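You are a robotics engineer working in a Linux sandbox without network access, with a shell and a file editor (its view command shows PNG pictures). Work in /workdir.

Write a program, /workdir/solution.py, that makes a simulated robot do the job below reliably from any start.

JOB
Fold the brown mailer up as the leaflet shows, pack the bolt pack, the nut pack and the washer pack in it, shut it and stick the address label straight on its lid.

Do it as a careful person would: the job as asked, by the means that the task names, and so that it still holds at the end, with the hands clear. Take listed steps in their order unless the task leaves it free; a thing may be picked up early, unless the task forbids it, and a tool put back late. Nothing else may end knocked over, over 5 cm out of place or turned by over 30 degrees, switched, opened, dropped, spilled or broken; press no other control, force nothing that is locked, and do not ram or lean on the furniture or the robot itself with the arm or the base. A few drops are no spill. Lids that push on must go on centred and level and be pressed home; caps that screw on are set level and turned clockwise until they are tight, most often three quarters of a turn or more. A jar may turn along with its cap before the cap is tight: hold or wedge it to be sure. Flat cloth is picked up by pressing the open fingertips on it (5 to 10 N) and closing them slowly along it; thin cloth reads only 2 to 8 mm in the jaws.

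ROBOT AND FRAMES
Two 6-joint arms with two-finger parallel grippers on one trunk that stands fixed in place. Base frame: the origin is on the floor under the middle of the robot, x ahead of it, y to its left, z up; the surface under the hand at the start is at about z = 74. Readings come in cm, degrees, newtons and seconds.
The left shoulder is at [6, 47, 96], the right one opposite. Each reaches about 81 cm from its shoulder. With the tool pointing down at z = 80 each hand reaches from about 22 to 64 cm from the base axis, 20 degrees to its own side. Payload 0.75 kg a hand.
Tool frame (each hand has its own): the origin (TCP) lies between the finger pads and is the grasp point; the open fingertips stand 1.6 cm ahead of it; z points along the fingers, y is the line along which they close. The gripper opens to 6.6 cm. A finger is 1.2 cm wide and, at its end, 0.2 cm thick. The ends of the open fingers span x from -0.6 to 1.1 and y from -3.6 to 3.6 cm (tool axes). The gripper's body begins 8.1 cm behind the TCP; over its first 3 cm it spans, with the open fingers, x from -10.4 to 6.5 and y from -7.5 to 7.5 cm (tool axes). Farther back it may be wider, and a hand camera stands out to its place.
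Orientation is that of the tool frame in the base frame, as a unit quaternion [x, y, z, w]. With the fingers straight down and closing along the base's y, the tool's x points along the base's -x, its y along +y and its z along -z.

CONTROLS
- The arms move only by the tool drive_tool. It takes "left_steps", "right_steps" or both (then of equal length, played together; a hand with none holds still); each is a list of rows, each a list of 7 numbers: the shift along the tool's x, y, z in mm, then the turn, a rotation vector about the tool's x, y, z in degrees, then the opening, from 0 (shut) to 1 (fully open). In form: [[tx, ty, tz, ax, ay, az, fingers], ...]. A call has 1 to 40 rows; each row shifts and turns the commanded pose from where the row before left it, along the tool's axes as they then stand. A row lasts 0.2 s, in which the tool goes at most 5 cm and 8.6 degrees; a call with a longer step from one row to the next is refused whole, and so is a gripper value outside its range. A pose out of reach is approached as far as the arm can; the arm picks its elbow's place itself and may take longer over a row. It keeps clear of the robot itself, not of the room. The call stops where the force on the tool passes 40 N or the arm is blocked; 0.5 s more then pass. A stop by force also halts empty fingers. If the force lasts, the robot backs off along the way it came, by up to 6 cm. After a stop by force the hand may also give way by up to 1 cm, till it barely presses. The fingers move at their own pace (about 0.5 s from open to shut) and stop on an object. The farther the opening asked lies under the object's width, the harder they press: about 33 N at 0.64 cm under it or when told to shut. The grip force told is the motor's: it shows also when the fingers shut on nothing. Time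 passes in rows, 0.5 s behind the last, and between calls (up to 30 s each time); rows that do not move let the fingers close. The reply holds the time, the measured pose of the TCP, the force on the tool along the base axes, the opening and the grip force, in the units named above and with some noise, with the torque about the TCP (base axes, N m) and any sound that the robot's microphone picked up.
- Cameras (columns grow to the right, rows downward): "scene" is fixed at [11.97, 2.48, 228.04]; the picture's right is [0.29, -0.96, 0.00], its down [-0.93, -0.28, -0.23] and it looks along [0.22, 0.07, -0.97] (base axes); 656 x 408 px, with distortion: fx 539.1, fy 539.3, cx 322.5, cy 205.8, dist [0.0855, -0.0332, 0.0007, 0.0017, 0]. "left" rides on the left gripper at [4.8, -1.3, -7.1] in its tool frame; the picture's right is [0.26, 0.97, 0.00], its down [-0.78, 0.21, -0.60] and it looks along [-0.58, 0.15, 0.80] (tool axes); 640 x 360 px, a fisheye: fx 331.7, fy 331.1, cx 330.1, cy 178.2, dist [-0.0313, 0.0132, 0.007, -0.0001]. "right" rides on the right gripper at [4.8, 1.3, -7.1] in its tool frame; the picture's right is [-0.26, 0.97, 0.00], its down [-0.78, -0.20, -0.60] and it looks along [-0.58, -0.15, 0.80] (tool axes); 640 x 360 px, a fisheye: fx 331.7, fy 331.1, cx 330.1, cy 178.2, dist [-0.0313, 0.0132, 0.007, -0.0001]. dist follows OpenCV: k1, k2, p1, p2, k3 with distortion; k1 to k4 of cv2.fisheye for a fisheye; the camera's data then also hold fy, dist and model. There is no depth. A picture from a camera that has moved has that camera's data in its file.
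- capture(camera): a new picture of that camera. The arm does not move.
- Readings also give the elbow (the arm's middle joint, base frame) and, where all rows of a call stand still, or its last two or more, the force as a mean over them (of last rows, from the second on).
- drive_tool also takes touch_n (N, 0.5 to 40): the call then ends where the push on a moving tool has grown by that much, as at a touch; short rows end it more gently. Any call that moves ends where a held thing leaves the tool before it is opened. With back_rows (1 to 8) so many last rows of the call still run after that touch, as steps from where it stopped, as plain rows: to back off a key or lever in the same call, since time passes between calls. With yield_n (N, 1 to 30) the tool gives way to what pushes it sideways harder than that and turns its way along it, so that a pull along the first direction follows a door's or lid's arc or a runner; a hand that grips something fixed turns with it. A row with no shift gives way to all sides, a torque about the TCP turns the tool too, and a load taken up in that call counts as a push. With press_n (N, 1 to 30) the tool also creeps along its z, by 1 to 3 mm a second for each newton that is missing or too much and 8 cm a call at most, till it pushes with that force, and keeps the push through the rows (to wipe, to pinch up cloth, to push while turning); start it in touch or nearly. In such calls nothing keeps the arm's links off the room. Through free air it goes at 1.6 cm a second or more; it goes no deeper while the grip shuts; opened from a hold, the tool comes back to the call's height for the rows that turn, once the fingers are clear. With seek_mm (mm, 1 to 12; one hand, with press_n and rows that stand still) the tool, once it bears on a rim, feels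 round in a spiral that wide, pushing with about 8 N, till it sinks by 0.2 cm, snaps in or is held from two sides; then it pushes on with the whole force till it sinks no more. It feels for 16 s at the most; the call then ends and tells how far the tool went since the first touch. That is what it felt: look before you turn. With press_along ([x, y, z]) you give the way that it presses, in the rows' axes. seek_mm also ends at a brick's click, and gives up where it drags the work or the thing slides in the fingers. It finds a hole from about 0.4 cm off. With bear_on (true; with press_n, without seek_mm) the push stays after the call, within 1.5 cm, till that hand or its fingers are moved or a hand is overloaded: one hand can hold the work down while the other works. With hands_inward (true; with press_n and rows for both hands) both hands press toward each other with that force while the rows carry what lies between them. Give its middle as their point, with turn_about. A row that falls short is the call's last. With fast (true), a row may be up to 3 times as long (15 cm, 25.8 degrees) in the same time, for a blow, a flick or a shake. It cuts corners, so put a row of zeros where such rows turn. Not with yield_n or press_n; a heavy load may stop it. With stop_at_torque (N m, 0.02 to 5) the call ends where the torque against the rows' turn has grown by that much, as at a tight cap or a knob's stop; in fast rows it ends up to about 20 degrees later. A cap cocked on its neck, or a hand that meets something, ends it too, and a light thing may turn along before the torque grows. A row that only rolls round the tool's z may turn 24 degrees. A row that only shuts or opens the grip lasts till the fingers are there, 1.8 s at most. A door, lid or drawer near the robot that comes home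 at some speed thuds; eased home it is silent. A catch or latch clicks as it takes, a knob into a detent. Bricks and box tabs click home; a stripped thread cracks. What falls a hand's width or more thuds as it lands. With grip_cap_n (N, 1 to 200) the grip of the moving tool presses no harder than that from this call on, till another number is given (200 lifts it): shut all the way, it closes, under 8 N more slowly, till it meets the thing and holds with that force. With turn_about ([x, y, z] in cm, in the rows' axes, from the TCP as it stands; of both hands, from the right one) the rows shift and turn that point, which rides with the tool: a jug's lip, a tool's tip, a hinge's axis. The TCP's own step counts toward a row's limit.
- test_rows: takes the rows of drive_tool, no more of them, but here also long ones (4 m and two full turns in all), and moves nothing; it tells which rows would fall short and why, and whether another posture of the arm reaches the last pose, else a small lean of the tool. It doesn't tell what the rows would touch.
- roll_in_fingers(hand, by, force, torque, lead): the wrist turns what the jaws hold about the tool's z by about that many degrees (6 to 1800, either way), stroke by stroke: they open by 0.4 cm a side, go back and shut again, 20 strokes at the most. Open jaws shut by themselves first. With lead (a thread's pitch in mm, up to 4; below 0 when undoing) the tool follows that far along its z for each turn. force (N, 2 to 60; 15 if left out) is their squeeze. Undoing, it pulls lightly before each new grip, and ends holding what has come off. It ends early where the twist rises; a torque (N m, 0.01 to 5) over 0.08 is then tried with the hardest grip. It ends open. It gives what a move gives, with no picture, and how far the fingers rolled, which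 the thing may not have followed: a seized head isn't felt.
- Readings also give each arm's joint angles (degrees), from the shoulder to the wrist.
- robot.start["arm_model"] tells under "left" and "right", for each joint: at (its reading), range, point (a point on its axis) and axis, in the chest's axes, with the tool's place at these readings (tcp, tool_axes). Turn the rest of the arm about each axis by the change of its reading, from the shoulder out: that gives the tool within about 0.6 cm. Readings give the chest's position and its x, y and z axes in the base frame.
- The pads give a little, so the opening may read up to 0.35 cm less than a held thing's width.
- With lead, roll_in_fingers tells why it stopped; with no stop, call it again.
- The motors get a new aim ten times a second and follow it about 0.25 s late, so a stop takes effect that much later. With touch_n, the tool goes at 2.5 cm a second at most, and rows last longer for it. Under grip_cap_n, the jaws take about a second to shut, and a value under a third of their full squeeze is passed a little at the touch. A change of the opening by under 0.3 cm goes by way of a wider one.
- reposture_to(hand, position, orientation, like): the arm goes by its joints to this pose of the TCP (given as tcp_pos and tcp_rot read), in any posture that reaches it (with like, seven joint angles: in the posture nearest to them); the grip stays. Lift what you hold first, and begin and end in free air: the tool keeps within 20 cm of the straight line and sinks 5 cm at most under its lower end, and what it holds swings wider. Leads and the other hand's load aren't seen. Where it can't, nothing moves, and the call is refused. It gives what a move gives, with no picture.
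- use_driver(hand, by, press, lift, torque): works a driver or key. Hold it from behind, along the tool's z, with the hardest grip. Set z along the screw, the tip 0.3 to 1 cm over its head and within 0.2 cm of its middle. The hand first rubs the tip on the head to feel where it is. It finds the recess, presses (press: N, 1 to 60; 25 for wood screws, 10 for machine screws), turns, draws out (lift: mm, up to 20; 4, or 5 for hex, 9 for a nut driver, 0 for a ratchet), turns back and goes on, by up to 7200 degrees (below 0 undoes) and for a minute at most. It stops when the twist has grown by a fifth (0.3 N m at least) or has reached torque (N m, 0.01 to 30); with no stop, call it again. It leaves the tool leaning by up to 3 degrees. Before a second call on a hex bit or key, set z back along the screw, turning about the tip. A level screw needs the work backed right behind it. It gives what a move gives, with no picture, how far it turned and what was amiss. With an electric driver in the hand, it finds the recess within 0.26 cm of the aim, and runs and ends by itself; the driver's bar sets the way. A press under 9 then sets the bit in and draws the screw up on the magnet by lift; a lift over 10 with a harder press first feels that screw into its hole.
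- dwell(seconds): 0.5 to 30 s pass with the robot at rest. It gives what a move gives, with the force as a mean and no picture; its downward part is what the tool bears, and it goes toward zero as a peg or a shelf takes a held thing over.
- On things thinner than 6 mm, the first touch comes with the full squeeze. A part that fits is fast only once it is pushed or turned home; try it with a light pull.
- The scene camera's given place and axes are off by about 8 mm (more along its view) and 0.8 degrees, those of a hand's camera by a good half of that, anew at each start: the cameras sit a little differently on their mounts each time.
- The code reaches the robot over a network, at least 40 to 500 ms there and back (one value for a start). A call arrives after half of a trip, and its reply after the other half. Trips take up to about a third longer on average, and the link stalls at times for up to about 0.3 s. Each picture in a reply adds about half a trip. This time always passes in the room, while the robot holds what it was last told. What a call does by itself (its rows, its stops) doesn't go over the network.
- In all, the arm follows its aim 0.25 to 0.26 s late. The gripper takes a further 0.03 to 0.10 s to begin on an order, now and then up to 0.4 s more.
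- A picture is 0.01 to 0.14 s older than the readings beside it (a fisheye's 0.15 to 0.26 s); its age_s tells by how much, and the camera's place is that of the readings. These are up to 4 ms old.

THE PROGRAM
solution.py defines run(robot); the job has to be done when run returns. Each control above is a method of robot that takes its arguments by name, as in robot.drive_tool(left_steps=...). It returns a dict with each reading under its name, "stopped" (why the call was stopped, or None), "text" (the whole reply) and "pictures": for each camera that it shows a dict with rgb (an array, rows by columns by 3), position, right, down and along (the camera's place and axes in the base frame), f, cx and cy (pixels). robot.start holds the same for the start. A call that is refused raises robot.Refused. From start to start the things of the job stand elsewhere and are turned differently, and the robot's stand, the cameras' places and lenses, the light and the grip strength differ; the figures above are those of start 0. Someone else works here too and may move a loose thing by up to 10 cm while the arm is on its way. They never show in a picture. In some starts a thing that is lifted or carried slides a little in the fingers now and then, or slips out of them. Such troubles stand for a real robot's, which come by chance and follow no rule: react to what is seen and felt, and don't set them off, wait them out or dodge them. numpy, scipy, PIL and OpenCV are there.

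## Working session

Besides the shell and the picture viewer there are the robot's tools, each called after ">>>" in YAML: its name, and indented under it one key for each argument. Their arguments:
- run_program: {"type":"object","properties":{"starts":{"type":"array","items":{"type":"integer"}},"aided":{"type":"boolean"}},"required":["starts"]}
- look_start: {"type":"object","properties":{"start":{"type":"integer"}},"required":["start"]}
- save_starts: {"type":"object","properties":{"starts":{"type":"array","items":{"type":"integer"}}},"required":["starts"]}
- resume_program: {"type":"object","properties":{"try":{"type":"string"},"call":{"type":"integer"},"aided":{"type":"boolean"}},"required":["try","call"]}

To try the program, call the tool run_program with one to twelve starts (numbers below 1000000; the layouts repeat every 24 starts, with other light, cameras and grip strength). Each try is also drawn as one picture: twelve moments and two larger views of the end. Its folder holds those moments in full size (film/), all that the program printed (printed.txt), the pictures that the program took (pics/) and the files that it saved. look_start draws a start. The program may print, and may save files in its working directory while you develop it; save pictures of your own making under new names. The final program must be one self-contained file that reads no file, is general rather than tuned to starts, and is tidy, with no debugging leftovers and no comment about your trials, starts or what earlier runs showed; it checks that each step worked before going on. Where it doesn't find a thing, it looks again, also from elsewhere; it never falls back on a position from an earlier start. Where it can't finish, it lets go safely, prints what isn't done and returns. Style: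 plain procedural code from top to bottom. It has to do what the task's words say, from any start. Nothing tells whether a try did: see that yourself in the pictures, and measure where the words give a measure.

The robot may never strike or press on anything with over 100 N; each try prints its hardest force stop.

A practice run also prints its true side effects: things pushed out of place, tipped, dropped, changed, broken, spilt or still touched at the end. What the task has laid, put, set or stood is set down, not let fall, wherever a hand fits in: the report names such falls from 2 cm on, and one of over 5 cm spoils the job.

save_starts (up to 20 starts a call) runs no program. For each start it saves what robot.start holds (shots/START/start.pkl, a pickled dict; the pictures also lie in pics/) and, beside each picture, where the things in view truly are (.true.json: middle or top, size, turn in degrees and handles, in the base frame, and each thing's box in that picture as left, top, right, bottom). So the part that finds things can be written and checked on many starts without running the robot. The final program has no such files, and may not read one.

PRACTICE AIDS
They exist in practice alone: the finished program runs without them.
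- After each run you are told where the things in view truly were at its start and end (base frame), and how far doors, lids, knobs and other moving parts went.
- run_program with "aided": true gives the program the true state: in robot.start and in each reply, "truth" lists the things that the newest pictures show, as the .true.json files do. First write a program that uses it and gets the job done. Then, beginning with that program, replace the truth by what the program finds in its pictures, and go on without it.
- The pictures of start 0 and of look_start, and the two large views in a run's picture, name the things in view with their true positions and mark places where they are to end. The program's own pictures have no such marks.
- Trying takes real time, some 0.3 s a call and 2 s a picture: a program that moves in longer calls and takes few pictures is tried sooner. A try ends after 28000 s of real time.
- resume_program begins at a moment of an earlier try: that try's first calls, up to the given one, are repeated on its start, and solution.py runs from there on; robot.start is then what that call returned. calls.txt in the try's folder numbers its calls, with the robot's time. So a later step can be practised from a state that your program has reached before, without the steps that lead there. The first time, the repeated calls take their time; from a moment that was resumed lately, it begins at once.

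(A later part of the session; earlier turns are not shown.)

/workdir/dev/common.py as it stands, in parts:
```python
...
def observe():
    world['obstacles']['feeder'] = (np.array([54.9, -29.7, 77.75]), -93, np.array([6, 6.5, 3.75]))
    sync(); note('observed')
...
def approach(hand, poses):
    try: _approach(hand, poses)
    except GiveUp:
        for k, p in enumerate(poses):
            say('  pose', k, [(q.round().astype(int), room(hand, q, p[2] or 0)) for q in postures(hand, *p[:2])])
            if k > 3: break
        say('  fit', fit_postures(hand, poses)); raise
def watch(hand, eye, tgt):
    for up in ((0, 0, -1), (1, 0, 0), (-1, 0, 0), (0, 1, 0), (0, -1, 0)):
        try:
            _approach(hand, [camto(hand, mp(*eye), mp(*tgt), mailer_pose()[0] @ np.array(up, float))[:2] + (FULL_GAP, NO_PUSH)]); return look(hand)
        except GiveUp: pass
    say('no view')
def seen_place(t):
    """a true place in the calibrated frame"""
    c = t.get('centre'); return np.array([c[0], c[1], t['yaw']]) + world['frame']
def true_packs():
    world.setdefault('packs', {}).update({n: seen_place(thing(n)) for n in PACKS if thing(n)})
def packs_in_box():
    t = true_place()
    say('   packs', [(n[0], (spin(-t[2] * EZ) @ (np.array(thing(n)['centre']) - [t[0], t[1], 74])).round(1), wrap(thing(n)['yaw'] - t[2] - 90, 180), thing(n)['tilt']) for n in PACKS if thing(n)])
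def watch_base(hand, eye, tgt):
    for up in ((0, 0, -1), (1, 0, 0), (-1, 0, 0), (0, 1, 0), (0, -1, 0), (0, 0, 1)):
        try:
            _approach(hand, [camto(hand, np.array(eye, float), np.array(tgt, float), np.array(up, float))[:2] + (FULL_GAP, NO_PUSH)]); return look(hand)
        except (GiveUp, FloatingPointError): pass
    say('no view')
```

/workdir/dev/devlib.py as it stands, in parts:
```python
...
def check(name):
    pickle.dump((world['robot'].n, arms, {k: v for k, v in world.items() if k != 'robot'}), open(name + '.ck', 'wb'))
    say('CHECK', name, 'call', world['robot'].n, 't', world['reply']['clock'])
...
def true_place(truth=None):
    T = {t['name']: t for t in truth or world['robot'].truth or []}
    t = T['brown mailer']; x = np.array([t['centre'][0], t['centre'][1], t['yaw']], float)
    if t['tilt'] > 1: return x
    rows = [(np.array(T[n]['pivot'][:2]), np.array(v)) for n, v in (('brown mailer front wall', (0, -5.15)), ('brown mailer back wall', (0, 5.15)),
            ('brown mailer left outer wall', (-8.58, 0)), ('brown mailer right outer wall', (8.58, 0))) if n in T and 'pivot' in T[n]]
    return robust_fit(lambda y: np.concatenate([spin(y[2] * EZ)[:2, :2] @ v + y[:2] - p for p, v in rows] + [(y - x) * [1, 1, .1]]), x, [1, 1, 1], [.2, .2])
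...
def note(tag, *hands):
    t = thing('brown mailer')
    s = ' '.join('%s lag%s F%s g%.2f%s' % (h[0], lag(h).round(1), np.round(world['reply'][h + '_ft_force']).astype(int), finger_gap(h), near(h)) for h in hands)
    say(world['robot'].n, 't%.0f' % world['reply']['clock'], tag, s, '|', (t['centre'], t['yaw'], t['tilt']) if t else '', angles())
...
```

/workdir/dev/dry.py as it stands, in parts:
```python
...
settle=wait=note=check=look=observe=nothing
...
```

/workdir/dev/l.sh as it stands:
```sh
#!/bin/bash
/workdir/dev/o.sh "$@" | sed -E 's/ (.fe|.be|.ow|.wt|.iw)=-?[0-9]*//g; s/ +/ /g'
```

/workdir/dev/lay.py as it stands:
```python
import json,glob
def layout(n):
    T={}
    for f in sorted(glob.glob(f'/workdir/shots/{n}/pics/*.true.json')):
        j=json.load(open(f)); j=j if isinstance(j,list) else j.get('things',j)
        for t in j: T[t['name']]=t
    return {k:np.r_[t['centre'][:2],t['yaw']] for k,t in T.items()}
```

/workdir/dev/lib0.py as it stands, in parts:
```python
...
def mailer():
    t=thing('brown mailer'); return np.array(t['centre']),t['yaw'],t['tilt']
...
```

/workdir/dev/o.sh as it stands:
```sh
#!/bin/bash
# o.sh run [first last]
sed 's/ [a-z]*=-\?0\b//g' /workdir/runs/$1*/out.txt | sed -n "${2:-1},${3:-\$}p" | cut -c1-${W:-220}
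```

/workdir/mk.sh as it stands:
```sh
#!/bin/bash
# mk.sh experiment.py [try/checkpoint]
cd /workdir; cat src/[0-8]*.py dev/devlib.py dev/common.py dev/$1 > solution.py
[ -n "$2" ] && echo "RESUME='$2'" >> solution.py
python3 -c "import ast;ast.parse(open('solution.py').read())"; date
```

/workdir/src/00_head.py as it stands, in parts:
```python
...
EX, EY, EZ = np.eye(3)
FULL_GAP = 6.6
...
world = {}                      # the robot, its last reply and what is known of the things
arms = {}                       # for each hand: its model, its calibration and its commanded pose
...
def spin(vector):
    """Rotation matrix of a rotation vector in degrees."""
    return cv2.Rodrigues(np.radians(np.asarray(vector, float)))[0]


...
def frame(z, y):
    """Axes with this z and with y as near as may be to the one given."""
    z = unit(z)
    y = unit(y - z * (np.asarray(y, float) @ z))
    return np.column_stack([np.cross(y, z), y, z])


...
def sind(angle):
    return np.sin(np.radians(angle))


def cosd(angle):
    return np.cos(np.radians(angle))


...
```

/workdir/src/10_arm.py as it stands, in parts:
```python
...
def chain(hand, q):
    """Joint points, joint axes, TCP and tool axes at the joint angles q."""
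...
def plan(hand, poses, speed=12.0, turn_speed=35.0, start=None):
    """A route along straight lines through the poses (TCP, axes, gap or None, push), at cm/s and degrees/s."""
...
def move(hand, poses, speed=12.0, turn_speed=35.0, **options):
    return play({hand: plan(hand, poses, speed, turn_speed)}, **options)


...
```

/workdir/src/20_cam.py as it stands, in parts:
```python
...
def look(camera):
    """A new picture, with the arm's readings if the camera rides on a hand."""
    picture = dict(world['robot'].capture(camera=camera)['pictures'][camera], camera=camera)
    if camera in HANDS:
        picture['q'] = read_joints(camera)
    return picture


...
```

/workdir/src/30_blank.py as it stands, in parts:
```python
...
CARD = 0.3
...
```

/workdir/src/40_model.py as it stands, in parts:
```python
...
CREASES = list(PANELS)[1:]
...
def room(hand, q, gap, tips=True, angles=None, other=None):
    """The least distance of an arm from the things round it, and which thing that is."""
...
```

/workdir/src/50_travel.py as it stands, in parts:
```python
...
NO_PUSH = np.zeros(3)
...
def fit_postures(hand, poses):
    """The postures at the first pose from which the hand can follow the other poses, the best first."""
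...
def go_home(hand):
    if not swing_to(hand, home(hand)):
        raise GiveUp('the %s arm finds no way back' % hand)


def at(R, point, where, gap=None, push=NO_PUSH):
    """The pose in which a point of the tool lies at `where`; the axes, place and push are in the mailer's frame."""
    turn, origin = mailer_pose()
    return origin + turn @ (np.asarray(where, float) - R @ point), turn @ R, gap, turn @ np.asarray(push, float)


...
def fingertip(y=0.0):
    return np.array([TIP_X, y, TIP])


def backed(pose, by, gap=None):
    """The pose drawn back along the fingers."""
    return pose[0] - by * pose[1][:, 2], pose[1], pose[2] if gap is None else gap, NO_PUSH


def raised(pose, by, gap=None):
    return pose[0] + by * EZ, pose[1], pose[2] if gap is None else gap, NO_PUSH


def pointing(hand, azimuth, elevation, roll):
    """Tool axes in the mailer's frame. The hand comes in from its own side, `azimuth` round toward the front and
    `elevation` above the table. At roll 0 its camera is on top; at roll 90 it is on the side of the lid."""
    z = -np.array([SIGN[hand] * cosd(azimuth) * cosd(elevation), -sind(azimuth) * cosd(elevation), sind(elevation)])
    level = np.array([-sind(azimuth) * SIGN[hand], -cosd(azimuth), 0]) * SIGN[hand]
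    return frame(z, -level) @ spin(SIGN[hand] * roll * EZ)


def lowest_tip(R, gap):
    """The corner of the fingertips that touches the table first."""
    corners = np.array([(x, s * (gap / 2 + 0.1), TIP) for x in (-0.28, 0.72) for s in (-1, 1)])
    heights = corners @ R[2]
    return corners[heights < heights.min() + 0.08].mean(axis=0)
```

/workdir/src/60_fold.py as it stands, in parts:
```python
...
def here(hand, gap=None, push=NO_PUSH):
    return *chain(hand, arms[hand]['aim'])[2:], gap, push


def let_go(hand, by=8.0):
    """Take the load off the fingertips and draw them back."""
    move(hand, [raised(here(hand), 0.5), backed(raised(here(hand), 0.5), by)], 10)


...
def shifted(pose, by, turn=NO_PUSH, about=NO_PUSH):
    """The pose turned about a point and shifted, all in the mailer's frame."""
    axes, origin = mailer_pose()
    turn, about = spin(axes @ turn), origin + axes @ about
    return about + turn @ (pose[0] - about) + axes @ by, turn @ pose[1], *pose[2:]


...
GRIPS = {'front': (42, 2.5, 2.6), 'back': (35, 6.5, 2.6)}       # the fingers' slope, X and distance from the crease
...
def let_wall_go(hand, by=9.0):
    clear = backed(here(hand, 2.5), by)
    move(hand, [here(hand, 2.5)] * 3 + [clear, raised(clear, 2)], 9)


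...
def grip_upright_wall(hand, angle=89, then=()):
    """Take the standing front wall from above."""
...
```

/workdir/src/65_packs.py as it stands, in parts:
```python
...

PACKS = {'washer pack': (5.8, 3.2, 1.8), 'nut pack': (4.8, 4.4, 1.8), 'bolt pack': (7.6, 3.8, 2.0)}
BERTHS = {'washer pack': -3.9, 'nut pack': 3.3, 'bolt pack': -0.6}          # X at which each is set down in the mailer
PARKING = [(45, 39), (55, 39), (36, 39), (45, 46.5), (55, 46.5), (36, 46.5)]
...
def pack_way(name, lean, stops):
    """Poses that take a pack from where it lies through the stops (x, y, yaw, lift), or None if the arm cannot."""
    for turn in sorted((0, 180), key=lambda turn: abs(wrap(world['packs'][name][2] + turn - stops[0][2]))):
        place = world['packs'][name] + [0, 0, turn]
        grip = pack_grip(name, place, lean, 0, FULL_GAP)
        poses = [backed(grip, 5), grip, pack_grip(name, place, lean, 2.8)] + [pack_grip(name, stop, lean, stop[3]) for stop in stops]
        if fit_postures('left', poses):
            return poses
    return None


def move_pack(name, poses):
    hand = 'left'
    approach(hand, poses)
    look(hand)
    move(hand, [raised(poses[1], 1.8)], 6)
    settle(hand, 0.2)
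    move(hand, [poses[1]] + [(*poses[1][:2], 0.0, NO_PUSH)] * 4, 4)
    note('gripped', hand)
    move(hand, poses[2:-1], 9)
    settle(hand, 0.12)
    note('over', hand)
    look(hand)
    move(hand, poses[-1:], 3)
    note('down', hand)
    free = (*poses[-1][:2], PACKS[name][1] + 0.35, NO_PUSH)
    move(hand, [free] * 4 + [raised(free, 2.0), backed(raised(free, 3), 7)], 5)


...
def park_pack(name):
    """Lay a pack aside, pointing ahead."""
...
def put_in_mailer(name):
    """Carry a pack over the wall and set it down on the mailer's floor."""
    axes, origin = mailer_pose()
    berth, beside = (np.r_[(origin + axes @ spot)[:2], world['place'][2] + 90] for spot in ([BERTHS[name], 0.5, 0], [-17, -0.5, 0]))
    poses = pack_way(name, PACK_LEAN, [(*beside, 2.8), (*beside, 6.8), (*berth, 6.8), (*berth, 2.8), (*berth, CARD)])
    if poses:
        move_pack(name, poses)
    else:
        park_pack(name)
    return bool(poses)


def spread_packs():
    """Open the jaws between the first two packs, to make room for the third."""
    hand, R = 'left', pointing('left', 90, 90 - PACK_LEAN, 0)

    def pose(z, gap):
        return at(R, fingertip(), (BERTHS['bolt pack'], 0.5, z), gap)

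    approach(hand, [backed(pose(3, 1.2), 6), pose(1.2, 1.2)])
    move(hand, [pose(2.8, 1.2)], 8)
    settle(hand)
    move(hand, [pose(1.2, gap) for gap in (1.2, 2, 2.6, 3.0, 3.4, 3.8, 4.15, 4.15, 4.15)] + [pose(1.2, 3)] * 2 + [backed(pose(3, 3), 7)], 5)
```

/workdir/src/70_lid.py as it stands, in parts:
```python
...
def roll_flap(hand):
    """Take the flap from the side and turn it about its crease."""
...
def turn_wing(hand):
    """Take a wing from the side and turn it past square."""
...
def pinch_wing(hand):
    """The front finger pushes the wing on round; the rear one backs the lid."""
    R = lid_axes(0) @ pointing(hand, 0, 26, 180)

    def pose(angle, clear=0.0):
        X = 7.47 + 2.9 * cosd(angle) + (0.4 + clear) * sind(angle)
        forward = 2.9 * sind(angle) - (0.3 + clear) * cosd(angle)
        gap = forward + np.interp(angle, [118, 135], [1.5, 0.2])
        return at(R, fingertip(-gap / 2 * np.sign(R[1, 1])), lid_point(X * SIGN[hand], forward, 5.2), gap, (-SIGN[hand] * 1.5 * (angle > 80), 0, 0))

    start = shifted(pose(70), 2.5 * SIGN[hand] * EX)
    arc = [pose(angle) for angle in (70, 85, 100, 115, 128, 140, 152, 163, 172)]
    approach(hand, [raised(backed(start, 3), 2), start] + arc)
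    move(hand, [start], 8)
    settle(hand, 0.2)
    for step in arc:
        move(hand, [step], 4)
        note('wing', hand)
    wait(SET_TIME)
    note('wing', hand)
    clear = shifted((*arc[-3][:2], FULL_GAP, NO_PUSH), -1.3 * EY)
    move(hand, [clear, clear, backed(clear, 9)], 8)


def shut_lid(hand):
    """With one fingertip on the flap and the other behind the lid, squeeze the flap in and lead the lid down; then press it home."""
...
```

```bash
cd /workdir && sed -i "s/for k,t in T.items()}/for k,t in T.items() if 'centre' in t and 'yaw' in t}/" dev/lay.py && time python3 /tmp/t.py
```

```text
0 15 1 [0, 0, 0, 1, 1] [3, 5, 6, 9, 10, 11, 12, 13, 15, 16, 17, 18, 19, 21]
0 15 -1 [0, 0, 0, 1, 1] [3, 5, 6, 9, 10, 11, 12, 13, 15, 16, 17, 18, 19, 21]
0 25 1 [0, 1, 1, 1, 1] [3, 6, 16, 17, 19, 21]
0 25 -1 [0, 1, 1, 1, 1] [3, 6, 16, 17, 19, 21]
0 35 1 [1, 1, 1, 1, 1] [3, 16, 17, 21]
0 35 -1 [1, 1, 1, 1, 1] [3, 16, 17, 21]
30 15 1 [0, 0, 0, 0, 0] [3, 5, 6, 9, 11, 12, 13, 16, 17, 18, 19, 21, 22]
30 15 -1 [0, 1, 1, 1, 1] [3, 5, 6, 9, 11, 12, 13, 16, 17, 18, 19, 21, 22]
30 25 1 [1, 1, 1, 1, 1] [3, 5, 6, 12, 17, 19, 21]
30 25 -1 [1, 1, 1, 1, 1] [3, 5, 6, 12, 16, 17, 19, 21]
30 35 1 [1, 1, 1, 1, 1] [3, 6, 17, 21]
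30 35 -1 [1, 1, 1, 1, 1] [3, 17, 21]
45 15 1 [0, 0, 0, 0, 0] [3, 5, 6, 9, 11, 12, 13, 14, 17, 19, 21, 22]
45 15 -1 [0, 0, 0, 0, 0] [3, 5, 6, 9, 11, 12, 13, 14, 16, 17, 19, 21, 22]
45 25 1 [0, 0, 0, 0, 0] [3, 6, 12, 17, 21]
45 25 -1 [0, 0, 0, 0, 0] [3, 6, 12, 16, 17, 19, 21]
45 35 1 [1, 1, 1, 1, 1] [3, 6, 17, 21]
45 35 -1 [1, 1, 1, 1, 1] [3, 6, 17, 21]
60 15 1 [0, 0, 0, 0, 0] [3, 5, 6, 9, 12, 13, 17, 19, 21]
60 15 -1 [0, 0, 0, 0, 0] [3, 5, 6, 9, 12, 13, 17, 19, 21]
60 25 1 [0, 0, 0, 0, 0] [3, 6, 17, 21]
60 25 -1 [0, 0, 0, 0, 0] [3, 6, 17, 19, 21]
60 35 1 [1, 1, 1, 1, 1] [3, 17]
60 35 -1 [1, 1, 1, 1, 1] [3, 17, 21]
90 15 1 [0, 0, 0, 0, 0] [0, 1, 2, 3, 4, 5, 6, 7, 8, 9, 10, 11, 12, 13, 14, 15, 16, 17, 18, 19, 20, 21, 22, 23]
90 15 -1 [0, 0, 0, 0, 0] [0, 1, 2, 3, 4, 5, 6, 7, 8, 9, 10, 11, 12, 13, 14, 15, 16, 17, 18, 19, 20, 21, 22, 23]
90 25 1 [0, 0, 0, 0, 0] [0, 1, 2, 3, 4, 5, 6, 7, 8, 9, 10, 11, 12, 13, 14, 15, 16, 17, 18, 19, 20, 21, 22, 23]
90 25 -1 [0, 0, 0, 0, 0] [0, 1, 2, 3, 4, 5, 6, 7, 8, 9, 10, 11, 12, 13, 14, 15, 16, 17, 18, 19, 20, 21, 22, 23]
90 35 1 [1, 1, 1, 1, 0] [0, 1, 2, 3, 4, 5, 6, 7, 8, 9, 10, 11, 12, 13, 14, 15, 16, 17, 18, 19, 20, 21, 22, 23]
90 35 -1 [1, 1, 1, 1, 0] [3]
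[[52.4, -40.9, -59.0], [48.5, -35.7, -59.0], [46.8, -46.0, -60.0], [30.1, -35.2, -116.0], [53.2, -38.4, -75.0], [40.7, -33.3, -109.0], [37.8, -34.1, -122.0], [51.6, -41.5, -63.0], [57.9, -39.0, -90.0], [45.0, -28.2, -118.0], [42.8, -38.5, -59.0], [43.7, -35.5, -99.0], [41.6, -32.4, -124.0], [44.9, -34.0, -123.0], [49.8, -31.4, -129.0], [47.8, -42.1, -90.0], [34.9, -39.3, -69.0], [29.6, -31.6, -107.0], [44.5, -39.1, -95.0], [38.5, -39.7, -98.0], [50.4, -29.4, -93.0], [36.0, -28.7, -115.0], [47.3, -30.4, -119.0], [51.4, -34.0, -124.0]]
real	0m10.540s
user	0m10.390s
sys	0m0.194s
```

```bash
cd /workdir && cat > /tmp/t.py <<'E'
exec(open('/workdir/dev/opt.py').read()); exec(open('/workdir/dev/lay.py').read())
world['angles'].update({k:90 for k in CREASES}); world['place']=np.array([42,2.5,-90.])
def grip(place,z,a,th,roll):
    ax=spin(place[2]*EZ); d=np.array([-sind(a),cosd(a),0])
    spot=np.array([0,-3.8+.9,0.4*(z>81)])
    R=ax@spin(-th*EX)@frame(d,EZ*roll)
    return (np.r_[place[:2],z]+ax@spot-R@fingertip(),R,1.5,NO_PUSH)
for n in (3,17,21,16,6,19,5,12,8,2):
    L=layout(n)['address label']; out=[]
    world['obstacles']['feeder']=(np.r_[L[:2],77.5]+spin(L[2]*EZ)@[0,4.4,0],L[2],np.array([6,5.9,3.5]))
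    for a in (-45,-25,0,25,45,60):
      for roll in (1,-1):
        for th in (20,25,30,35,40,45,50,55,60,70,80):
            g=grip(L,81.5,a,th,roll)
            q=fit_postures('right',[raised(backed(g,1.5),-1),g,raised(g,3)])
            if q and room('right',q[0],2,False)[0]>0.3: break
        else: th=0
        out.append('%d/%d:%d'%(a,roll,th))
    print(n,L,*out)
del world['obstacles']['feeder']
for pl in ((42,2.5,-90),(46,2.5,-90),(44,2.5,-70)):
    world['place']=np.array(pl,float); out=[]
    for a in (-45,-25,0,25,45,60):
      for roll in (1,-1):
        for th in (15,20,25,30,35,40,45,50,55,60,70,80):
            g=grip(world['place'],79.7,a,th,roll); q=fit_postures('right',[g,raised(g,4)])
            if q and room('right',q[0],2,False)[0]>0: break
        else: th=0
        out.append('%d/%d:%d'%(a,roll,th))
    print(pl,*out)
E
time python3 /tmp/t.py
```

```text
3 [  30.1  -35.2 -116. ] -45/1:30 -45/-1:35 -25/1:60 -25/-1:60 0/1:60 0/-1:60 25/1:80 25/-1:80 45/1:0 45/-1:0 60/1:0 60/-1:0
17 [  29.6  -31.6 -107. ] -45/1:70 -45/-1:70 -25/1:70 -25/-1:70 0/1:60 0/-1:60 25/1:70 25/-1:70 45/1:0 45/-1:80 60/1:0 60/-1:0
21 [  36.   -28.7 -115. ] -45/1:20 -45/-1:20 -25/1:30 -25/-1:25 0/1:35 0/-1:30 25/1:50 25/-1:50 45/1:50 45/-1:55 60/1:55 60/-1:55
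16 [ 34.9 -39.3 -69. ] -45/1:70 -45/-1:70 -25/1:55 -25/-1:55 0/1:50 0/-1:50 25/1:30 25/-1:30 45/1:20 45/-1:25 60/1:20 60/-1:20
6 [  37.8  -34.1 -122. ] -45/1:20 -45/-1:20 -25/1:20 -25/-1:20 0/1:30 0/-1:25 25/1:35 25/-1:35 45/1:40 45/-1:40 60/1:55 60/-1:55
19 [ 38.5 -39.7 -98. ] -45/1:25 -45/-1:25 -25/1:30 -25/-1:30 0/1:30 0/-1:30 25/1:30 25/-1:30 45/1:35 45/-1:35 60/1:30 60/-1:30
5 [  40.7  -33.3 -109. ] -45/1:20 -45/-1:20 -25/1:20 -25/-1:20 0/1:25 0/-1:25 25/1:30 25/-1:30 45/1:35 45/-1:35 60/1:35 60/-1:35
12 [  41.6  -32.4 -124. ] -45/1:20 -45/-1:20 -25/1:20 -25/-1:20 0/1:20 0/-1:20 25/1:30 25/-1:30 45/1:35 45/-1:35 60/1:45 60/-1:45
8 [ 57.9 -39.  -90. ] -45/1:20 -45/-1:20 -25/1:20 -25/-1:20 0/1:20 0/-1:20 25/1:20 25/-1:20 45/1:20 45/-1:20 60/1:20 60/-1:20
2 [ 46.8 -46.  -60. ] -45/1:25 -45/-1:25 -25/1:20 -25/-1:20 0/1:20 0/-1:20 25/1:20 25/-1:20 45/1:20 45/-1:20 60/1:20 60/-1:20
(42, 2.5, -90) -45/1:0 -45/-1:0 -25/1:0 -25/-1:0 0/1:30 0/-1:30 25/1:30 25/-1:30 45/1:55 45/-1:40 60/1:80 60/-1:70
(46, 2.5, -90) -45/1:0 -45/-1:0 -25/1:0 -25/-1:0 0/1:25 0/-1:25 25/1:15 25/-1:15 45/1:55 45/-1:40 60/1:80 60/-1:70
(44, 2.5, -70) -45/1:0 -45/-1:0 -25/1:30 -25/-1:30 0/1:25 0/-1:25 25/1:15 25/-1:15 45/1:55 45/-1:40 60/1:80 60/-1:70
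real	0m14.303s
user	0m14.083s
sys	0m0.217s
```

```bash
cd /workdir && cat > src/75_label.py <<'E'


# ---------------------------------------------------------------- the label

LABEL = (5.6, 7.6)
LABEL_GRIP = 0.9                # how far from its edge the fingertips hold the label
LID_TOP = 5.35
LID_MIDDLE = 0.15


def label_axes(pitch):
    """Tool axes for jaws that hold the label's near end, the upper finger on its print, in the frame of the label or the mailer."""
    return spin(-pitch * EX) @ frame(EY, -EZ)


def take_label():
    """Pinch the end of the label that overhangs the feeder and peel the label off."""
    hand, (x, y, yaw, z) = 'right', world['label']
    axes = spin(yaw * EZ)

    def pose(pitch, ahead, up, gap):
        R = axes @ label_axes(pitch)
        return np.array([x, y, z]) + axes @ [0, LABEL_GRIP - LABEL[1] / 2 + ahead, up] - R @ fingertip(), R, gap, NO_PUSH

    for pitch in (25, 30, 35, 42, 50, 60, 66):
        poses = [pose(pitch, -2.0, 1.5, 2.6), pose(pitch, -1.6, 0.1, 2.6), pose(pitch, 0, 0.1, 2.6), pose(pitch, 0, 0.3, 0.0), pose(pitch, 0.7, 3.0, 0.0),
                 pose(pitch, 0.7, 10, 0.0)]
        if fit_postures(hand, poses):
            break
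    say('pitch', pitch)
    approach(hand, poses)
    look(hand)
    move(hand, poses[1:2], 5)
    settle(hand, 0.1)
    move(hand, poses[2:3], 3)
    settle(hand, 0.1)
    note('astride', hand); look(hand); look('left')
    move(hand, poses[3:4] * 5, 3)
    note('shut', hand); look('left'); say(thing('address label'))
    move(hand, poses[4:5], 3)
    note('peeled', hand); look('left'); say(thing('address label'))
    move(hand, poses[5:], 6)
    note('up', hand); look('left'); say(thing('address label'))


def label_over_lid(height, lift=0.0, gap=0.0):
    """The pose in which the label's far edge is at its place on the lid and the fingertips are this high above the lid."""
    free = LABEL[1] - LABEL_GRIP
    Y = LID_MIDDLE + LABEL[1] / 2 - np.sqrt(free ** 2 - height ** 2)
    return at(label_axes(30), fingertip(), (0, Y, LID_TOP + height + lift), gap)


def lay_label():
    hand, top = 'right', (LABEL[1] - LABEL_GRIP) * sind(30)
    down = [label_over_lid(height) for height in np.linspace(top, 0.4, 7)]
    approach(hand, [label_over_lid(top, 5), *down])
    move(hand, [label_over_lid(top, 1.5)], 5)
    settle(hand, 0.08)
    note('over', hand); look('left'); label_on_lid()
    check('over')
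    for k in (0, 2, 4, 6):
        move(hand, down[max(k - 1, 0):k + 1], 2)
        note('down', hand); look('left'); label_on_lid()
    check('laid')


def smooth_label():
    hand, holder = 'left', 'right'
    R = pointing(hand, -10, 55, 180)

    def pose(X, Y, height, force=0.0):
        return at(R, lowest_tip(R, 0.0), (X, Y, LID_TOP + height), 0.0, -force * EZ)

    approach(hand, [pose(0, 2.5, 4), pose(0, 2.5, 0), pose(0, -0.5, 0)])
    move(hand, [pose(0, 3.0, 0.8)], 6)
    settle(hand, 0.2)
    for Y in (3.0, 1.6, 0.2):
        move(hand, [pose(0, Y, 0.7), pose(0, Y, 0, 6), pose(0, Y, 0, 6), pose(0, Y, 0, 6)], 3)
        note('dab', hand, holder); label_on_lid()
        if Y > 0.5: move(hand, [pose(0, Y, 0.7)], 3)
    free = label_over_lid(0.9, 0, 1.2)
    move(holder, [free] * 3, 3)
    note('open', holder); look(holder); label_on_lid()
    move(holder, [shifted(free, -3 * EY), backed(shifted(free, -3 * EY + 2 * EZ), 1)], 3)
    note('out', holder); look(holder); label_on_lid()
    for Y in (-1.5, -3.0):
        move(hand, [raised(here(hand), 0.7), pose(0, Y, 0.7), pose(0, Y, 0, 6), pose(0, Y, 0, 6), pose(0, Y, 0, 6)], 3)
        note('dab', hand); label_on_lid()
    let_go(hand); look(holder); label_on_lid()
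E
cat >> dev/common.py <<'E'
def label_on_lid():
    t, l = true_place(), thing('address label')
    if l: say('   label', (spin(-t[2] * EZ) @ (np.array(l['centre']) - [t[0], t[1], 74])).round(1), {k: v for k, v in l.items() if k not in ('name', 'centre', 'box')})
def true_label():
    l = thing('address label'); world['label'] = np.r_[seen_place(l), l['centre'][2] + world['table'] - 74]
    L = world['label']; world['obstacles']['feeder'] = (np.r_[L[:2], 77.5] + spin(L[2] * EZ) @ [0, 4.6, 0], L[2], np.array([6, 5.7, 3.5]))
E
sed -i "s/    world\['obstacles'\]\['feeder'\] = (np.array(\[54.9, -29.7, 77.75\]), -93, np.array(\[6, 6.5, 3.75\]))/    world['obstacles'].setdefault('feeder', (np.array([54.9, -29.7, 77.75]), -93, np.array([6, 6.5, 3.75])))/" dev/common.py
cat > dev/e27.py <<'E'
def main(robot):
    observe(); let_wall_go('right'); go_home('right'); look('scene'); observe(); true_packs()
    for name in ('bolt pack', 'nut pack', 'washer pack'):
        park_pack(name); look('left'); true_packs()
    say(world['packs'])
    for name in PACKS:
        if name == 'bolt pack': spread_packs(); look('left'); observe(); packs_in_box()
        for _ in range(3):
            done = put_in_mailer(name); look('left'); observe(); packs_in_box(); true_packs()
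            if done: break
    check('packed')
    go_home('left'); GRIPS['front'] = (42, 4.4, 2.8); grip_upright_wall('right'); observe()
    roll_flap('left'); observe(); check('flap')
    turn_wing('left'); observe(); pinch_wing('left'); observe(); check('wing1')
    let_wall_go('right'); grip_upright_wall('left', 88); observe(); check('swap')
    turn_wing('right'); observe(); pinch_wing('right'); observe(); check('wing2')
    shut_lid('right'); observe(); packs_in_box(); go_home('right'); go_home('left'); check('shut')
E
cat > dev/e28.py <<'E'
def main(robot):
    look('scene'); observe(); true_label(); L = world['label'][[0, 1, 3]]
    watch_base('left', L + [-8, 24, 10], L + [-2, 0, 2])
    take_label(); check('taken')
    go_home('left'); watch('left', (-16, 3, 14), (0, 0, 6)); observe()
    lay_label(); smooth_label()
E
python3 - <<'E'
s=open('/workdir/src/65_packs.py').read()
s=s.replace('''        if fit_postures('left', poses):
            return poses
''','''        for q in fit_postures('left', poses):
            route = plan('left', poses[1:-2], 20, 60, start=(q, 1.0, NO_PUSH))
            if all(room('left', step, PACKS[name][1], False)[0] > 0.3 for step, _, _ in route):
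                return poses
''')
open('/workdir/src/65_packs.py','w').write(s)
E
cat > dev/tmp2.py <<'E'
def say(*a): pass
def thing(n): return None
def label_on_lid(): pass
def main(robot):
    world['angles'].update({k: 90 for k in CREASES if k not in ('lid', 'flap', 'left wing', 'right wing')}); world['place'][1] = 2.2
    world['packs'] = {'bolt pack': np.array([57.7,18.6,-1]), 'nut pack': np.array([49.1,25.9,66]), 'washer pack': np.array([64.6,41.4,117])}
    for name in ('bolt pack', 'nut pack', 'washer pack'): park_pack(name); world['packs'][name] = np.r_[(chain('left', arms['left']['aim'])[2])[:2], 25]; print(world['packs'][name])
    for name in PACKS: print(put_in_mailer(name))
    go_home('left'); world['angles'].update({k: 90 for k in CREASES})
    world['label'] = L = np.array([50.4,-29.4,-93,81.5]); world['obstacles']['feeder'] = (np.r_[L[:2], 77.5] + spin(L[2] * EZ) @ [0, 4.6, 0], L[2], np.array([6, 5.7, 3.5]))
    take_label(); lay_label(); smooth_label()
E
python3 dev/dry.py tmp2.py 42
```

```text
[44.8  38.91 25.  ]
[54.8  38.91 25.  ]
[35.8  38.91 25.  ]
l move_pack put_in_mailer 14 [  58   33   83  -23   54 -110] q4min 43 left top -0.2 left inner -0.2 left front ear 0.3 left outer 0.5
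True
l move_pack put_in_mailer 14 [  62   46   60  -21   65 -110] q4min 56 right top -0.2 right inner -0.2 right front ear 0.3 right outer 0.5
True
True
r smooth_label smooth_label 10 [  78   49   78  109  -64 -151] q4min 60 TRUNK 3.2
time 150.0
```

```bash
cd /workdir && (cat dev/e27.py; tail -n +2 dev/e28.py) > dev/e29.py && ./mk.sh e29.py 045_start20/moved
```

```text
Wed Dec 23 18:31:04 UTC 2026
```

>>> resume_program:
  try: "045_start20"
  call: 187
  aided: true

```text
start 20: the program ran to its end; ended at 618 s after 137 calls; force stops 1, the hardest at 48 N; side effects: sp box front is still touched; sp box left roll is still touched; sp bolts was dropped, not set down; bolt pack was let fall 31 cm into its place; picture: runs/063_start20/film.png
truly, at the start (base frame, cm): brown mailer middle [40.9, -0.7, 74.1], turned -88.0 degrees; bolt pack middle [57.6, 14.9, 75.0], turned 19.0 degrees; brown mailer inside top [41.3, -0.7, 74.3], turned -88.0 degrees; nut pack middle [45.2, 23.0, 74.9], turned 88.0 degrees; washer pack middle [64.6, 41.4, 74.9], turned 117.0 degrees; address label middle [50.4, -29.4, 81.5], turned -93.0 degrees; brown mailer right front ear middle [33.7, -11.4, 74.1], turned to -0.0 degrees (shut 90.0, open 0.0); brown mailer front wall middle [33.3, -0.9, 74.1], turned to 0.0 degrees (shut 90.0, open 0.0); brown mailer left front ear middle [33.1, 9.5, 74.1], turned to -0.0 degrees (shut 90.0, open 0.0); brown mailer right outer wall middle [41.2, -11.8, 74.1], turned to -0.0 degrees (shut 90.0, open 0.0); brown mailer left inner wall middle [40.4, 16.0, 74.1], turned to 0.0 degrees (shut 90.0, open 0.0); brown mailer left wall top middle [40.5, 13.2, 74.1], turned to -0.0 degrees (shut 90.0, open 0.0); brown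 mailer right wall top middle [41.3, -14.6, 74.1], turned to -0.0 degrees (shut 90.0, open 0.0); brown mailer left outer wall middle [40.6, 10.4, 74.1], turned to -0.0 degrees (shut 90.0, open 0.0); brown mailer right inner wall middle [41.3, -17.4, 74.1], turned to 0.0 degrees (shut 90.0, open 0.0); brown mailer right back ear middle [48.7, -11.0, 74.1], turned to 0.0 degrees (shut 90.0, open 0.0)
truly, at the end (base frame, cm): brown mailer middle [43.5, -4.2, 74.1], turned -90.0 degrees; bolt pack middle [38.6, 32.3, 75.0], turned 145.0 degrees; brown mailer inside top [43.9, -4.2, 74.3], turned -90.0 degrees; nut pack middle [43.3, -6.3, 75.2], turned -1.0 degrees; washer pack middle [43.9, 1.4, 75.2], turned -7.0 degrees; address label middle [50.4, -29.4, 81.5], turned -93.0 degrees; brown mailer left wall top middle [43.6, 4.0, 79.1], turned to 94.2 degrees (shut 90.0, open 0.0); brown mailer left inner wall middle [43.6, 3.7, 76.7], turned to 85.0 degrees (shut 90.0, open 0.0); brown mailer left outer wall middle [43.6, 4.4, 76.7], turned to 89.4 degrees (shut 90.0, open 0.0); brown mailer left back ear middle [46.7, 4.0, 76.7], turned to 89.4 degrees (shut 90.0, open 0.0); brown mailer front wall middle [38.4, -4.2, 76.6], turned to 91.5 degrees (shut 90.0, open 0.0); brown mailer right wall top middle [43.5, -12.5, 79.1], turned to 94.9 degrees (shut 90.0, open 0.0); brown mailer left lid wing middle [47.8, 2.9, 84.4], turned to 98.0 degrees (shut 90.0, open 0.0); brown mailer right outer wall middle [43.5, -12.8, 76.7], turned to 89.5 degrees (shut 90.0, open 0.0); brown mailer right inner wall middle [43.5, -12.1, 76.7], turned to 84.3 degrees (shut 90.0, open 0.0); brown mailer right lid wing middle [49.5, -13.5, 84.2], turned to -1.0 degrees (shut 90.0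, open 0.0)
truly, parts that move: brown mailer right front ear turns from 90 (shut) to 0 (open) degrees: -0 at the start, -0 to 89.5 on the way, 89.5 at the end; brown mailer front wall turns from 90 (shut) to 0 (open) degrees: 0 at the start, 0 to 91.5 on the way, 91.5 at the end; brown mailer left front ear turns from 90 (shut) to 0 (open) degrees: -0 at the start, -0 to 89.4 on the way, 89.4 at the end; brown mailer right outer wall turns from 90 (shut) to 0 (open) degrees: -0 at the start, -0 to 89.5 on the way, 89.5 at the end; brown mailer left inner wall turns from 90 (shut) to 0 (open) degrees: 0 at the start, 0 to 98 on the way, 85 at the end; brown mailer left wall top turns from 90 (shut) to 0 (open) degrees: -0 at the start, -0 to 95.6 on the way, 94.2 at the end; brown mailer right wall top turns from 90 (shut) to 0 (open) degrees: -0 at the start, -0 to 95.5 on the way, 94.9 at the end; brown mailer left outer wall turns from 90 (shut) to 0 (open) degrees: -0 at the start, -0 to 89.8 on the way, 89.4 at the end
['text'] and not world.get('tolerate'): world['reply'] = r; note('STOP', *HANDS); raise GiveUp('force stop')
                                                                                                                                      ^^^^^^^^^^^^^^^^^^^^^^^^^^
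<run_path>.GiveUp: force stop
```

```bash
cd /workdir; dev/l.sh 063 | sed -E 's/np.float64\((-?[0-9]+\.[0-9])[0-9]*\)/\1/g; s/array//g' | grep -v ' wing l\| wing r' | cut -c1-200
```

```text
187 t374 observed | ([41.7, 2.2, 74.2], -90.0, 1) fw=90 bw=90
190 t380 observed | ([42.1, 2.1, 74.1], -89.0, 0) rlw=-1
196 t390 gripped l lag[-0.2 -0. -0.3] F[12 -6 5] g3.73 | ([42.1, 2.1, 74.1], -89.0, 0) fw=90 bw=90 rlw=-1
199 t396 over l lag[-0. 0. -0.1] F[ 7 -3 -6] g3.73 | ([42.1, 2.1, 74.1], -89.0, 0)
201 t397 down l lag[-0. 0.2 0. ] F[-1 1 2] g3.73 | ([42.1, 2.1, 74.1], -89.0, 0)
208 t408 gripped l lag[-0.1 -0. -0. ] F[-3 2 3] g4.32 | ([42.1, 2.1, 74.1], -89.0, 0) fw=90 bw=90
210 t411 over l lag[-0. -0. -0.] F[-10 2 0] g4.32 | ([42.1, 2.1, 74.1], -89.0, 0)
212 t413 down l lag[ 0. -0.1 0. ] F[0 0 2] g4.32 | ([42.1, 2.1, 74.1], -89.0, 0)
220 t425 gripped l lag[-0.1 0.1 -0.3] F[-4 1 4] g3.13 | ([42.1, 2.1, 74.1], -89.0, 0) rlw=-1
222 t430 over l lag[ 0. -0. -0.1] F[ 5 -2 -6] g3.13 | ([42.1, 2.1, 74.1], -89.0, 0) rlw=-1
224 t432 down l lag[-0.2 0. 0.1] F[ 1 -1 3] g3.13 | ([42.1, 2.1, 74.1], -89.0, 0) rlw=-1
{'washer pack': ([35.44, 38.82, 25. ]), 'nut pack': ([53.74, 39.12, 15. ]), 'bolt pack': ([45.34, 39.42, 25. ])}
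234 t445 gripped l lag[ 0.1 -0.1 0. ] F[-4 2 6] g3.10 | ([42.1, 2.1, 74.1], -89.0, 0) rlw=-1
236 t452 over l lag[-0.1 -0. -0.1] F[-2 4 3] g3.10 | ([42.1, 2.1, 74.1], -89.0, 0) fw=90 bw=90
238 t454 down l lag[-0.1 -0.1 0. ] F[-2 4 3] g3.10 | ([42.1, 2.1, 74.1], -89.0, 0) fw=90 bw=90
240 t458 observed | ([41.9, 2.2, 74.1], -90.0, 0) fw=90 bw=90
 packs [('w', ([-3.7, 0.2, 1.2]), 1.0, 0), ('n', ([-36.8, 11.2, 0.9]), 15.0, 0), ('b', ([-37.1, 2.8, 1. ]), 25.0, 0
247 t467 gripped l lag[0.1 0. 0.1] F[-5 2 3] g4.32 | ([41.9, 2.2, 74.1], -90.0, 0)
251 t477 over l lag[-0.1 0.1 -0.4] F[ 10 -15 -6] g4.32 | ([41.9, 2.2, 74.1], -90.0, 0) fw=90 bw=90 rlw=-1
253 t479 down l lag[-0.2 0.3 0. ] F[-7 11 2] g4.32 | ([41.9, 2.2, 74.1], -90.0, 0) fw=90 bw=90 rlw=-1
255 t482 observed | ([41.7, 1.7, 74.1], -89.0, 0) fw=90 bw=90 rlw=-1
 packs [('w', ([-4. , 0.3, 1.2]), 1.0, 0), ('n', ([2.5, 0.2, 1.2]), -0.9, 0), ('b', ([-37.5, 3.6, 1. ]), 24.0, 0)]
261 t492 observed | ([42.1, 0.1, 74.1], -89.0, 0) fw=90 bw=90
 packs [('w', ([-5.7, 0.4, 1.2]), 0.1, 0), ('n', ([2.1, 0.2, 1.2]), 0.1, 0), ('b', ([-39.2, 3.2, 1. ]), 24.1, 0)]
268 t502 gripped l lag[ 0.2 -0. -0. ] F[-1 1 2] g3.73 | ([42.1, 0.1, 74.1], -89.0, 0)
271 t510 over l lag[ 0. -0. 0.1] F[ 0 -1 -3] g3.73 | ([42.1, 0.1, 74.1], -89.0, 0) fw=90 bw=90
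273 t512 down l lag[ 0.3 -0.5 1.6] F[-8 10 15] g3.73 | ([42.3, -0.2, 74.1], -89.0, 0) fw=90 bw=90
275 t516 observed | ([42.2, 0.0, 74.1], -90.0, 0) fw=90 bw=90 rlw=-1
 packs [('w', ([-5.8, 0.4, 1.2]), -0.1, 0), ('n', ([2. , 0.2, 1.2]), -0.1, 0), ('b', ([-0.7, -2. , 11.4]), -0.1, 21)]
CHECK packed call 275 t 515.5
283 t528 holding r lag[0.2 0.1 0.4] F[-1 3 25] g0.41 | ([43.1, -1.0, 74.2], -99.0, 0) fw=92 bw=90 rlw=-1
283 t528 observed | ([43.1, -1.0, 74.2], -99.0, 0) fw=92 bw=90 rlw=-1
 >> 284 ['heard: thud, thud']
288 t541 flap l lag[-0.2 -0.1 -0.3] F[-9 4 8] g0.19 r lag[0.3 0.1 0.4] F[ 1 3 26] g0.38 | ([43.1, -1.1, 74.1], -98.0, 0) fw=92 l=1 tf=112 llw=-13
290 t550 observed | ([43.1, -1.1, 74.2], -98.0, 0) fw=92 bw=89 tf=64 llw=-1
CHECK flap call 290 t 549.6
298 t569 turned l lag[-0.1 0.3 -0.5] F[-6 11 3] g0.19 r lag[0.3 0. 0.4] F[-2 1 27] g0.38 | ([43.2, -1.1, 74.2], -98.0, 0) fw=91 tf=64 llw=110
300 t578 observed | ([43.2, -1.1, 74.2], -98.0, 0) fw=92 llw=63
315 t600 observed | ([43.1, -1.2, 74.2], -98.0, 0) fw=92 bw=85 llw=98 rlw=-1
CHECK wing1 call 315 t 600.2
 >> 324 ['stopped in row 6 (left hand): the force on the tool passed its limit at 48 N (the readings are from after the stop); the commanded pose is now the measured one']
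324 t618 STOP l lag[ 0.5 -0.9 2. ] F[ 2 -2 0] g1.67 r lag[ 0.1 -0.4 -0.6] F[-2 0 0] g2.46 | ([43.5, -4.2, 74.1], -90.0, 0) fw=92 llw=98 rlw=-1
Traceback (most recent call last):
 File "solution.py", line 1445, in run
 try: main(px)
 ~~~~^^^^
 File "solution.py", line 1556, in main
 let_wall_go('right'); grip_upright_wall('left', 88); observe(); check('swap')
 ~~~~~~~~~~~~~~~~~^^^^^^^^^^^^
 File "solution.py", line 1082, in grip_upright_wall
 move(hand, [here(hand, 0.0)] * 3 + [wall_grip(hand, 'front', angle, force=12)])
 ~~~~^^^^^^^^^^^^^^^^^^^^^^^^^^^^^^^^^^^^^^^^^^^^^^^^^^^^^^^^^^^^^^^^^^^^^^^^^^^
 File "solution.py", line 279, in move
 return play({hand: plan(hand, poses, speed, turn_speed)}, **options)
 File "solution.py", line 241, in play
 world['reply'] = world['robot'].drive_tool(**{hand + '_steps': rows for hand, (rows, _) in played.items()}, **options)
 ~~~~~~~~~~~~~~~~~~~~~~~~~^^^^^^^^^^^^^^^^^^^^^^^^^^^^^^^^^^^^^^^^^^^^^^^^^^^^^^^^^^^^^^^^^^^^^^^^^^^^
 File "solution.py", line 1406, in f
 if r.get('stopped') and 'left the tool' not in r['text'] and not world.get('tolerate'): world['reply'] = r; note('STOP', *HANDS); raise GiveUp('force stop')
 ^^^^^^^^^^^^^^^^^^^^^^^^^^
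<run_path>.GiveUp: force stop
```

```bash
cd /workdir && python3 - <<'E'
s=open('src/65_packs.py').read()
s=s.replace("PACKS = {'washer pack': (5.8, 3.2, 1.8), 'nut pack': (4.8, 4.4, 1.8), 'bolt pack': (7.6, 3.8, 2.0)}","PACKS = {'bolt pack': (7.6, 3.8, 2.0), 'nut pack': (4.8, 4.4, 1.8), 'washer pack': (5.8, 3.2, 1.8)}")
s=s.replace("BERTHS = {'washer pack': -3.9, 'nut pack': 3.3, 'bolt pack': -0.6}          # X at which each is set down in the mailer","BERTHS = {'bolt pack': (-2.9, 0.5, CARD), 'nut pack': (2.9, 0.5, CARD), 'washer pack': (-2.7, 0.5, CARD + 2.0)}")
s=s.replace("for spot in ([BERTHS[name], 0.5, 0], [-17, -0.5, 0]))","for spot in (BERTHS[name], (-17, -0.5, 0)))")
s=s.replace("(*berth, 2.8), (*berth, CARD)])","(*berth, BERTHS[name][2] + 2.3), (*berth, BERTHS[name][2])])")
s=s.replace("PACKS[name][1] + 0.35, NO_PUSH)","PACKS[name][1] + 0.7, NO_PUSH)")
s=s.replace("    move(hand, [free] * 4 + [raised(free, 2.0), backed(raised(free, 3), 7)], 5)","    move(hand, [free] * 4 + [raised(free, 1.6), raised(free, 2.6, free[2] + 0.6), backed(raised(free, 3, FULL_GAP - 1), 7)], 6)")
s=s[:s.index('\n\ndef spread_packs')]
open('src/65_packs.py','w').write(s)
s=open('dev/e27.py').read()
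s=s.replace("    say(world['packs'])\n","    check('parked')\n").replace("        if name == 'bolt pack': spread_packs(); look('left'); observe(); packs_in_box()\n","").replace("(42, 4.4, 2.8)","(42, 3.6, 3.3)")
s=s.replace("('bolt pack', 'nut pack', 'washer pack'):","('bolt pack',):")
open('dev/e27.py','w').write(s)
E
sed -i "s/^        note('wing', hand)$/        pass/" src/70_lid.py; python3 - <<'E'
s=open('/workdir/src/70_lid.py').read()
s=s.replace('''    for step in arc:
        move(hand, [step], 4)
        pass
''','''    move(hand, arc, 4)
''')
open('/workdir/src/70_lid.py','w').write(s)
E
(cat dev/e27.py; tail -n +2 dev/e28.py) > dev/e29.py && ./mk.sh e29.py 045_start20/moved
cat > dev/l.sh <<'E'
#!/bin/bash
/workdir/dev/o.sh "$@" | sed -E 's/ (.fe|.be|.ow|.wt|.iw)=-?[0-9]*//g; s/ +/ /g; s/np.float64\((-?[0-9]+\.[0-9])[0-9]*\)/\1/g; s/array//g' | grep -v '^ *\^\|^ *~\|^ *File\|^ *try:\|^ *if r.get\|^ *return play\|^ *world..reply' | cut -c1-200
E
```

```text
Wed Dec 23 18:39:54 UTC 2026
```

>>> resume_program:
  try: "045_start20"
  call: 187
  aided: true

```text
start 20: the program ran to its end; ended at 724 s after 196 calls; force stops 0; side effects: none; picture: runs/064_start20/film.png
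truly, at the start (base frame, cm): brown mailer middle [40.9, -0.7, 74.1], turned -88.0 degrees; bolt pack middle [57.6, 14.9, 75.0], turned 19.0 degrees; brown mailer inside top [41.3, -0.7, 74.3], turned -88.0 degrees; nut pack middle [45.2, 23.0, 74.9], turned 88.0 degrees; washer pack middle [64.6, 41.4, 74.9], turned 117.0 degrees; address label middle [50.4, -29.4, 81.5], turned -93.0 degrees; brown mailer right front ear middle [33.7, -11.4, 74.1], turned to -0.0 degrees (shut 90.0, open 0.0); brown mailer front wall middle [33.3, -0.9, 74.1], turned to 0.0 degrees (shut 90.0, open 0.0); brown mailer left front ear middle [33.1, 9.5, 74.1], turned to -0.0 degrees (shut 90.0, open 0.0); brown mailer right outer wall middle [41.2, -11.8, 74.1], turned to -0.0 degrees (shut 90.0, open 0.0); brown mailer left inner wall middle [40.4, 16.0, 74.1], turned to 0.0 degrees (shut 90.0, open 0.0); brown mailer left wall top middle [40.5, 13.2, 74.1], turned to -0.0 degrees (shut 90.0, open 0.0); brown mailer right wall top middle [41.3, -14.6, 74.1], turned to -0.0 degrees (shut 90.0, open 0.0); brown mailer left outer wall middle [40.6, 10.4, 74.1], turned to -0.0 degrees (shut 90.0, open 0.0); brown mailer right inner wall middle [41.3, -17.4, 74.1], turned to 0.0 degrees (shut 90.0, open 0.0); brown mailer right back ear middle [48.7, -11.0, 74.1], turned to 0.0 degrees (shut 90.0, open 0.0)
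truly, at the end (base frame, cm): brown mailer middle [43.2, 1.9, 74.1], turned -88.0 degrees; brown mailer inside top [43.6, 2.0, 74.3], turned -88.0 degrees; address label middle [43.5, 1.9, 79.1], turned -88.0 degrees; brown mailer front wall middle [37.8, 1.8, 76.6], turned to 84.7 degrees (shut 90.0, open 0.0); brown mailer tuck flap middle [38.4, 1.8, 76.5], turned to 85.5 degrees (shut 90.0, open 0.0); brown mailer lid middle [43.4, 1.9, 78.9], turned to 93.5 degrees (shut 90.0, open 0.0); brown mailer left wall top middle [42.9, 10.2, 79.2], turned to 81.6 degrees (shut 90.0, open 0.0); brown mailer left lid wing middle [43.2, 9.1, 77.1], turned to 97.9 degrees (shut 90.0, open 0.0); brown mailer right front ear middle [40.3, -6.4, 76.7], turned to 89.4 degrees (shut 90.0, open 0.0); brown mailer left inner wall middle [42.9, 9.8, 76.8], turned to 97.5 degrees (shut 90.0, open 0.0); brown mailer left outer wall middle [42.9, 10.5, 76.7], turned to 89.5 degrees (shut 90.0, open 0.0); brown mailer right wall top middle [43.5, -6.3, 79.1], turned to 93.9 degrees (shut 90.0, open 0.0); brown mailer right lid wing middle [43.7, -5.2, 77.1], turned to 99.1 degrees (shut 90.0, open 0.0); brown mailer right inner wall middle [43.5, -5.9, 76.7], turned to 85.3 degrees (shut 90.0, open 0.0); brown mailer right outer wall middle [43.5, -6.7, 76.7], turned to 89.4 degrees (shut 90.0, open 0.0); brown mailer back wall middle [48.4, 2.1, 76.7], turned to 89.1 degrees (shut 90.0, open 0.0)
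truly, parts that move: brown mailer right front ear turns from 90 (shut) to 0 (open) degrees: -0 at the start, -0 to 89.4 on the way, 89.4 at the end; brown mailer front wall turns from 90 (shut) to 0 (open) degrees: 0 at the start, 0 to 89.9 on the way, 84.7 at the end; brown mailer left front ear turns from 90 (shut) to 0 (open) degrees: -0 at the start, -0 to 89.4 on the way, 89.4 at the end; brown mailer right outer wall turns from 90 (shut) to 0 (open) degrees: -0 at the start, -0 to 89.5 on the way, 89.4 at the end; brown mailer left inner wall turns from 90 (shut) to 0 (open) degrees: 0 at the start, 0 to 98 on the way, 97.5 at the end; brown mailer left wall top turns from 90 (shut) to 0 (open) degrees: -0 at the start, -0 to 81.6 on the way, 81.6 at the end; brown mailer right wall top turns from 90 (shut) to 0 (open) degrees: -0 at the start, -0 to 94.5 on the way, 93.9 at the end; brown mailer left outer wall turns from 90 (shut) to 0 (open) degrees: -0 at the start, -0 to 89.5 on the way, 89.5 at the end
```

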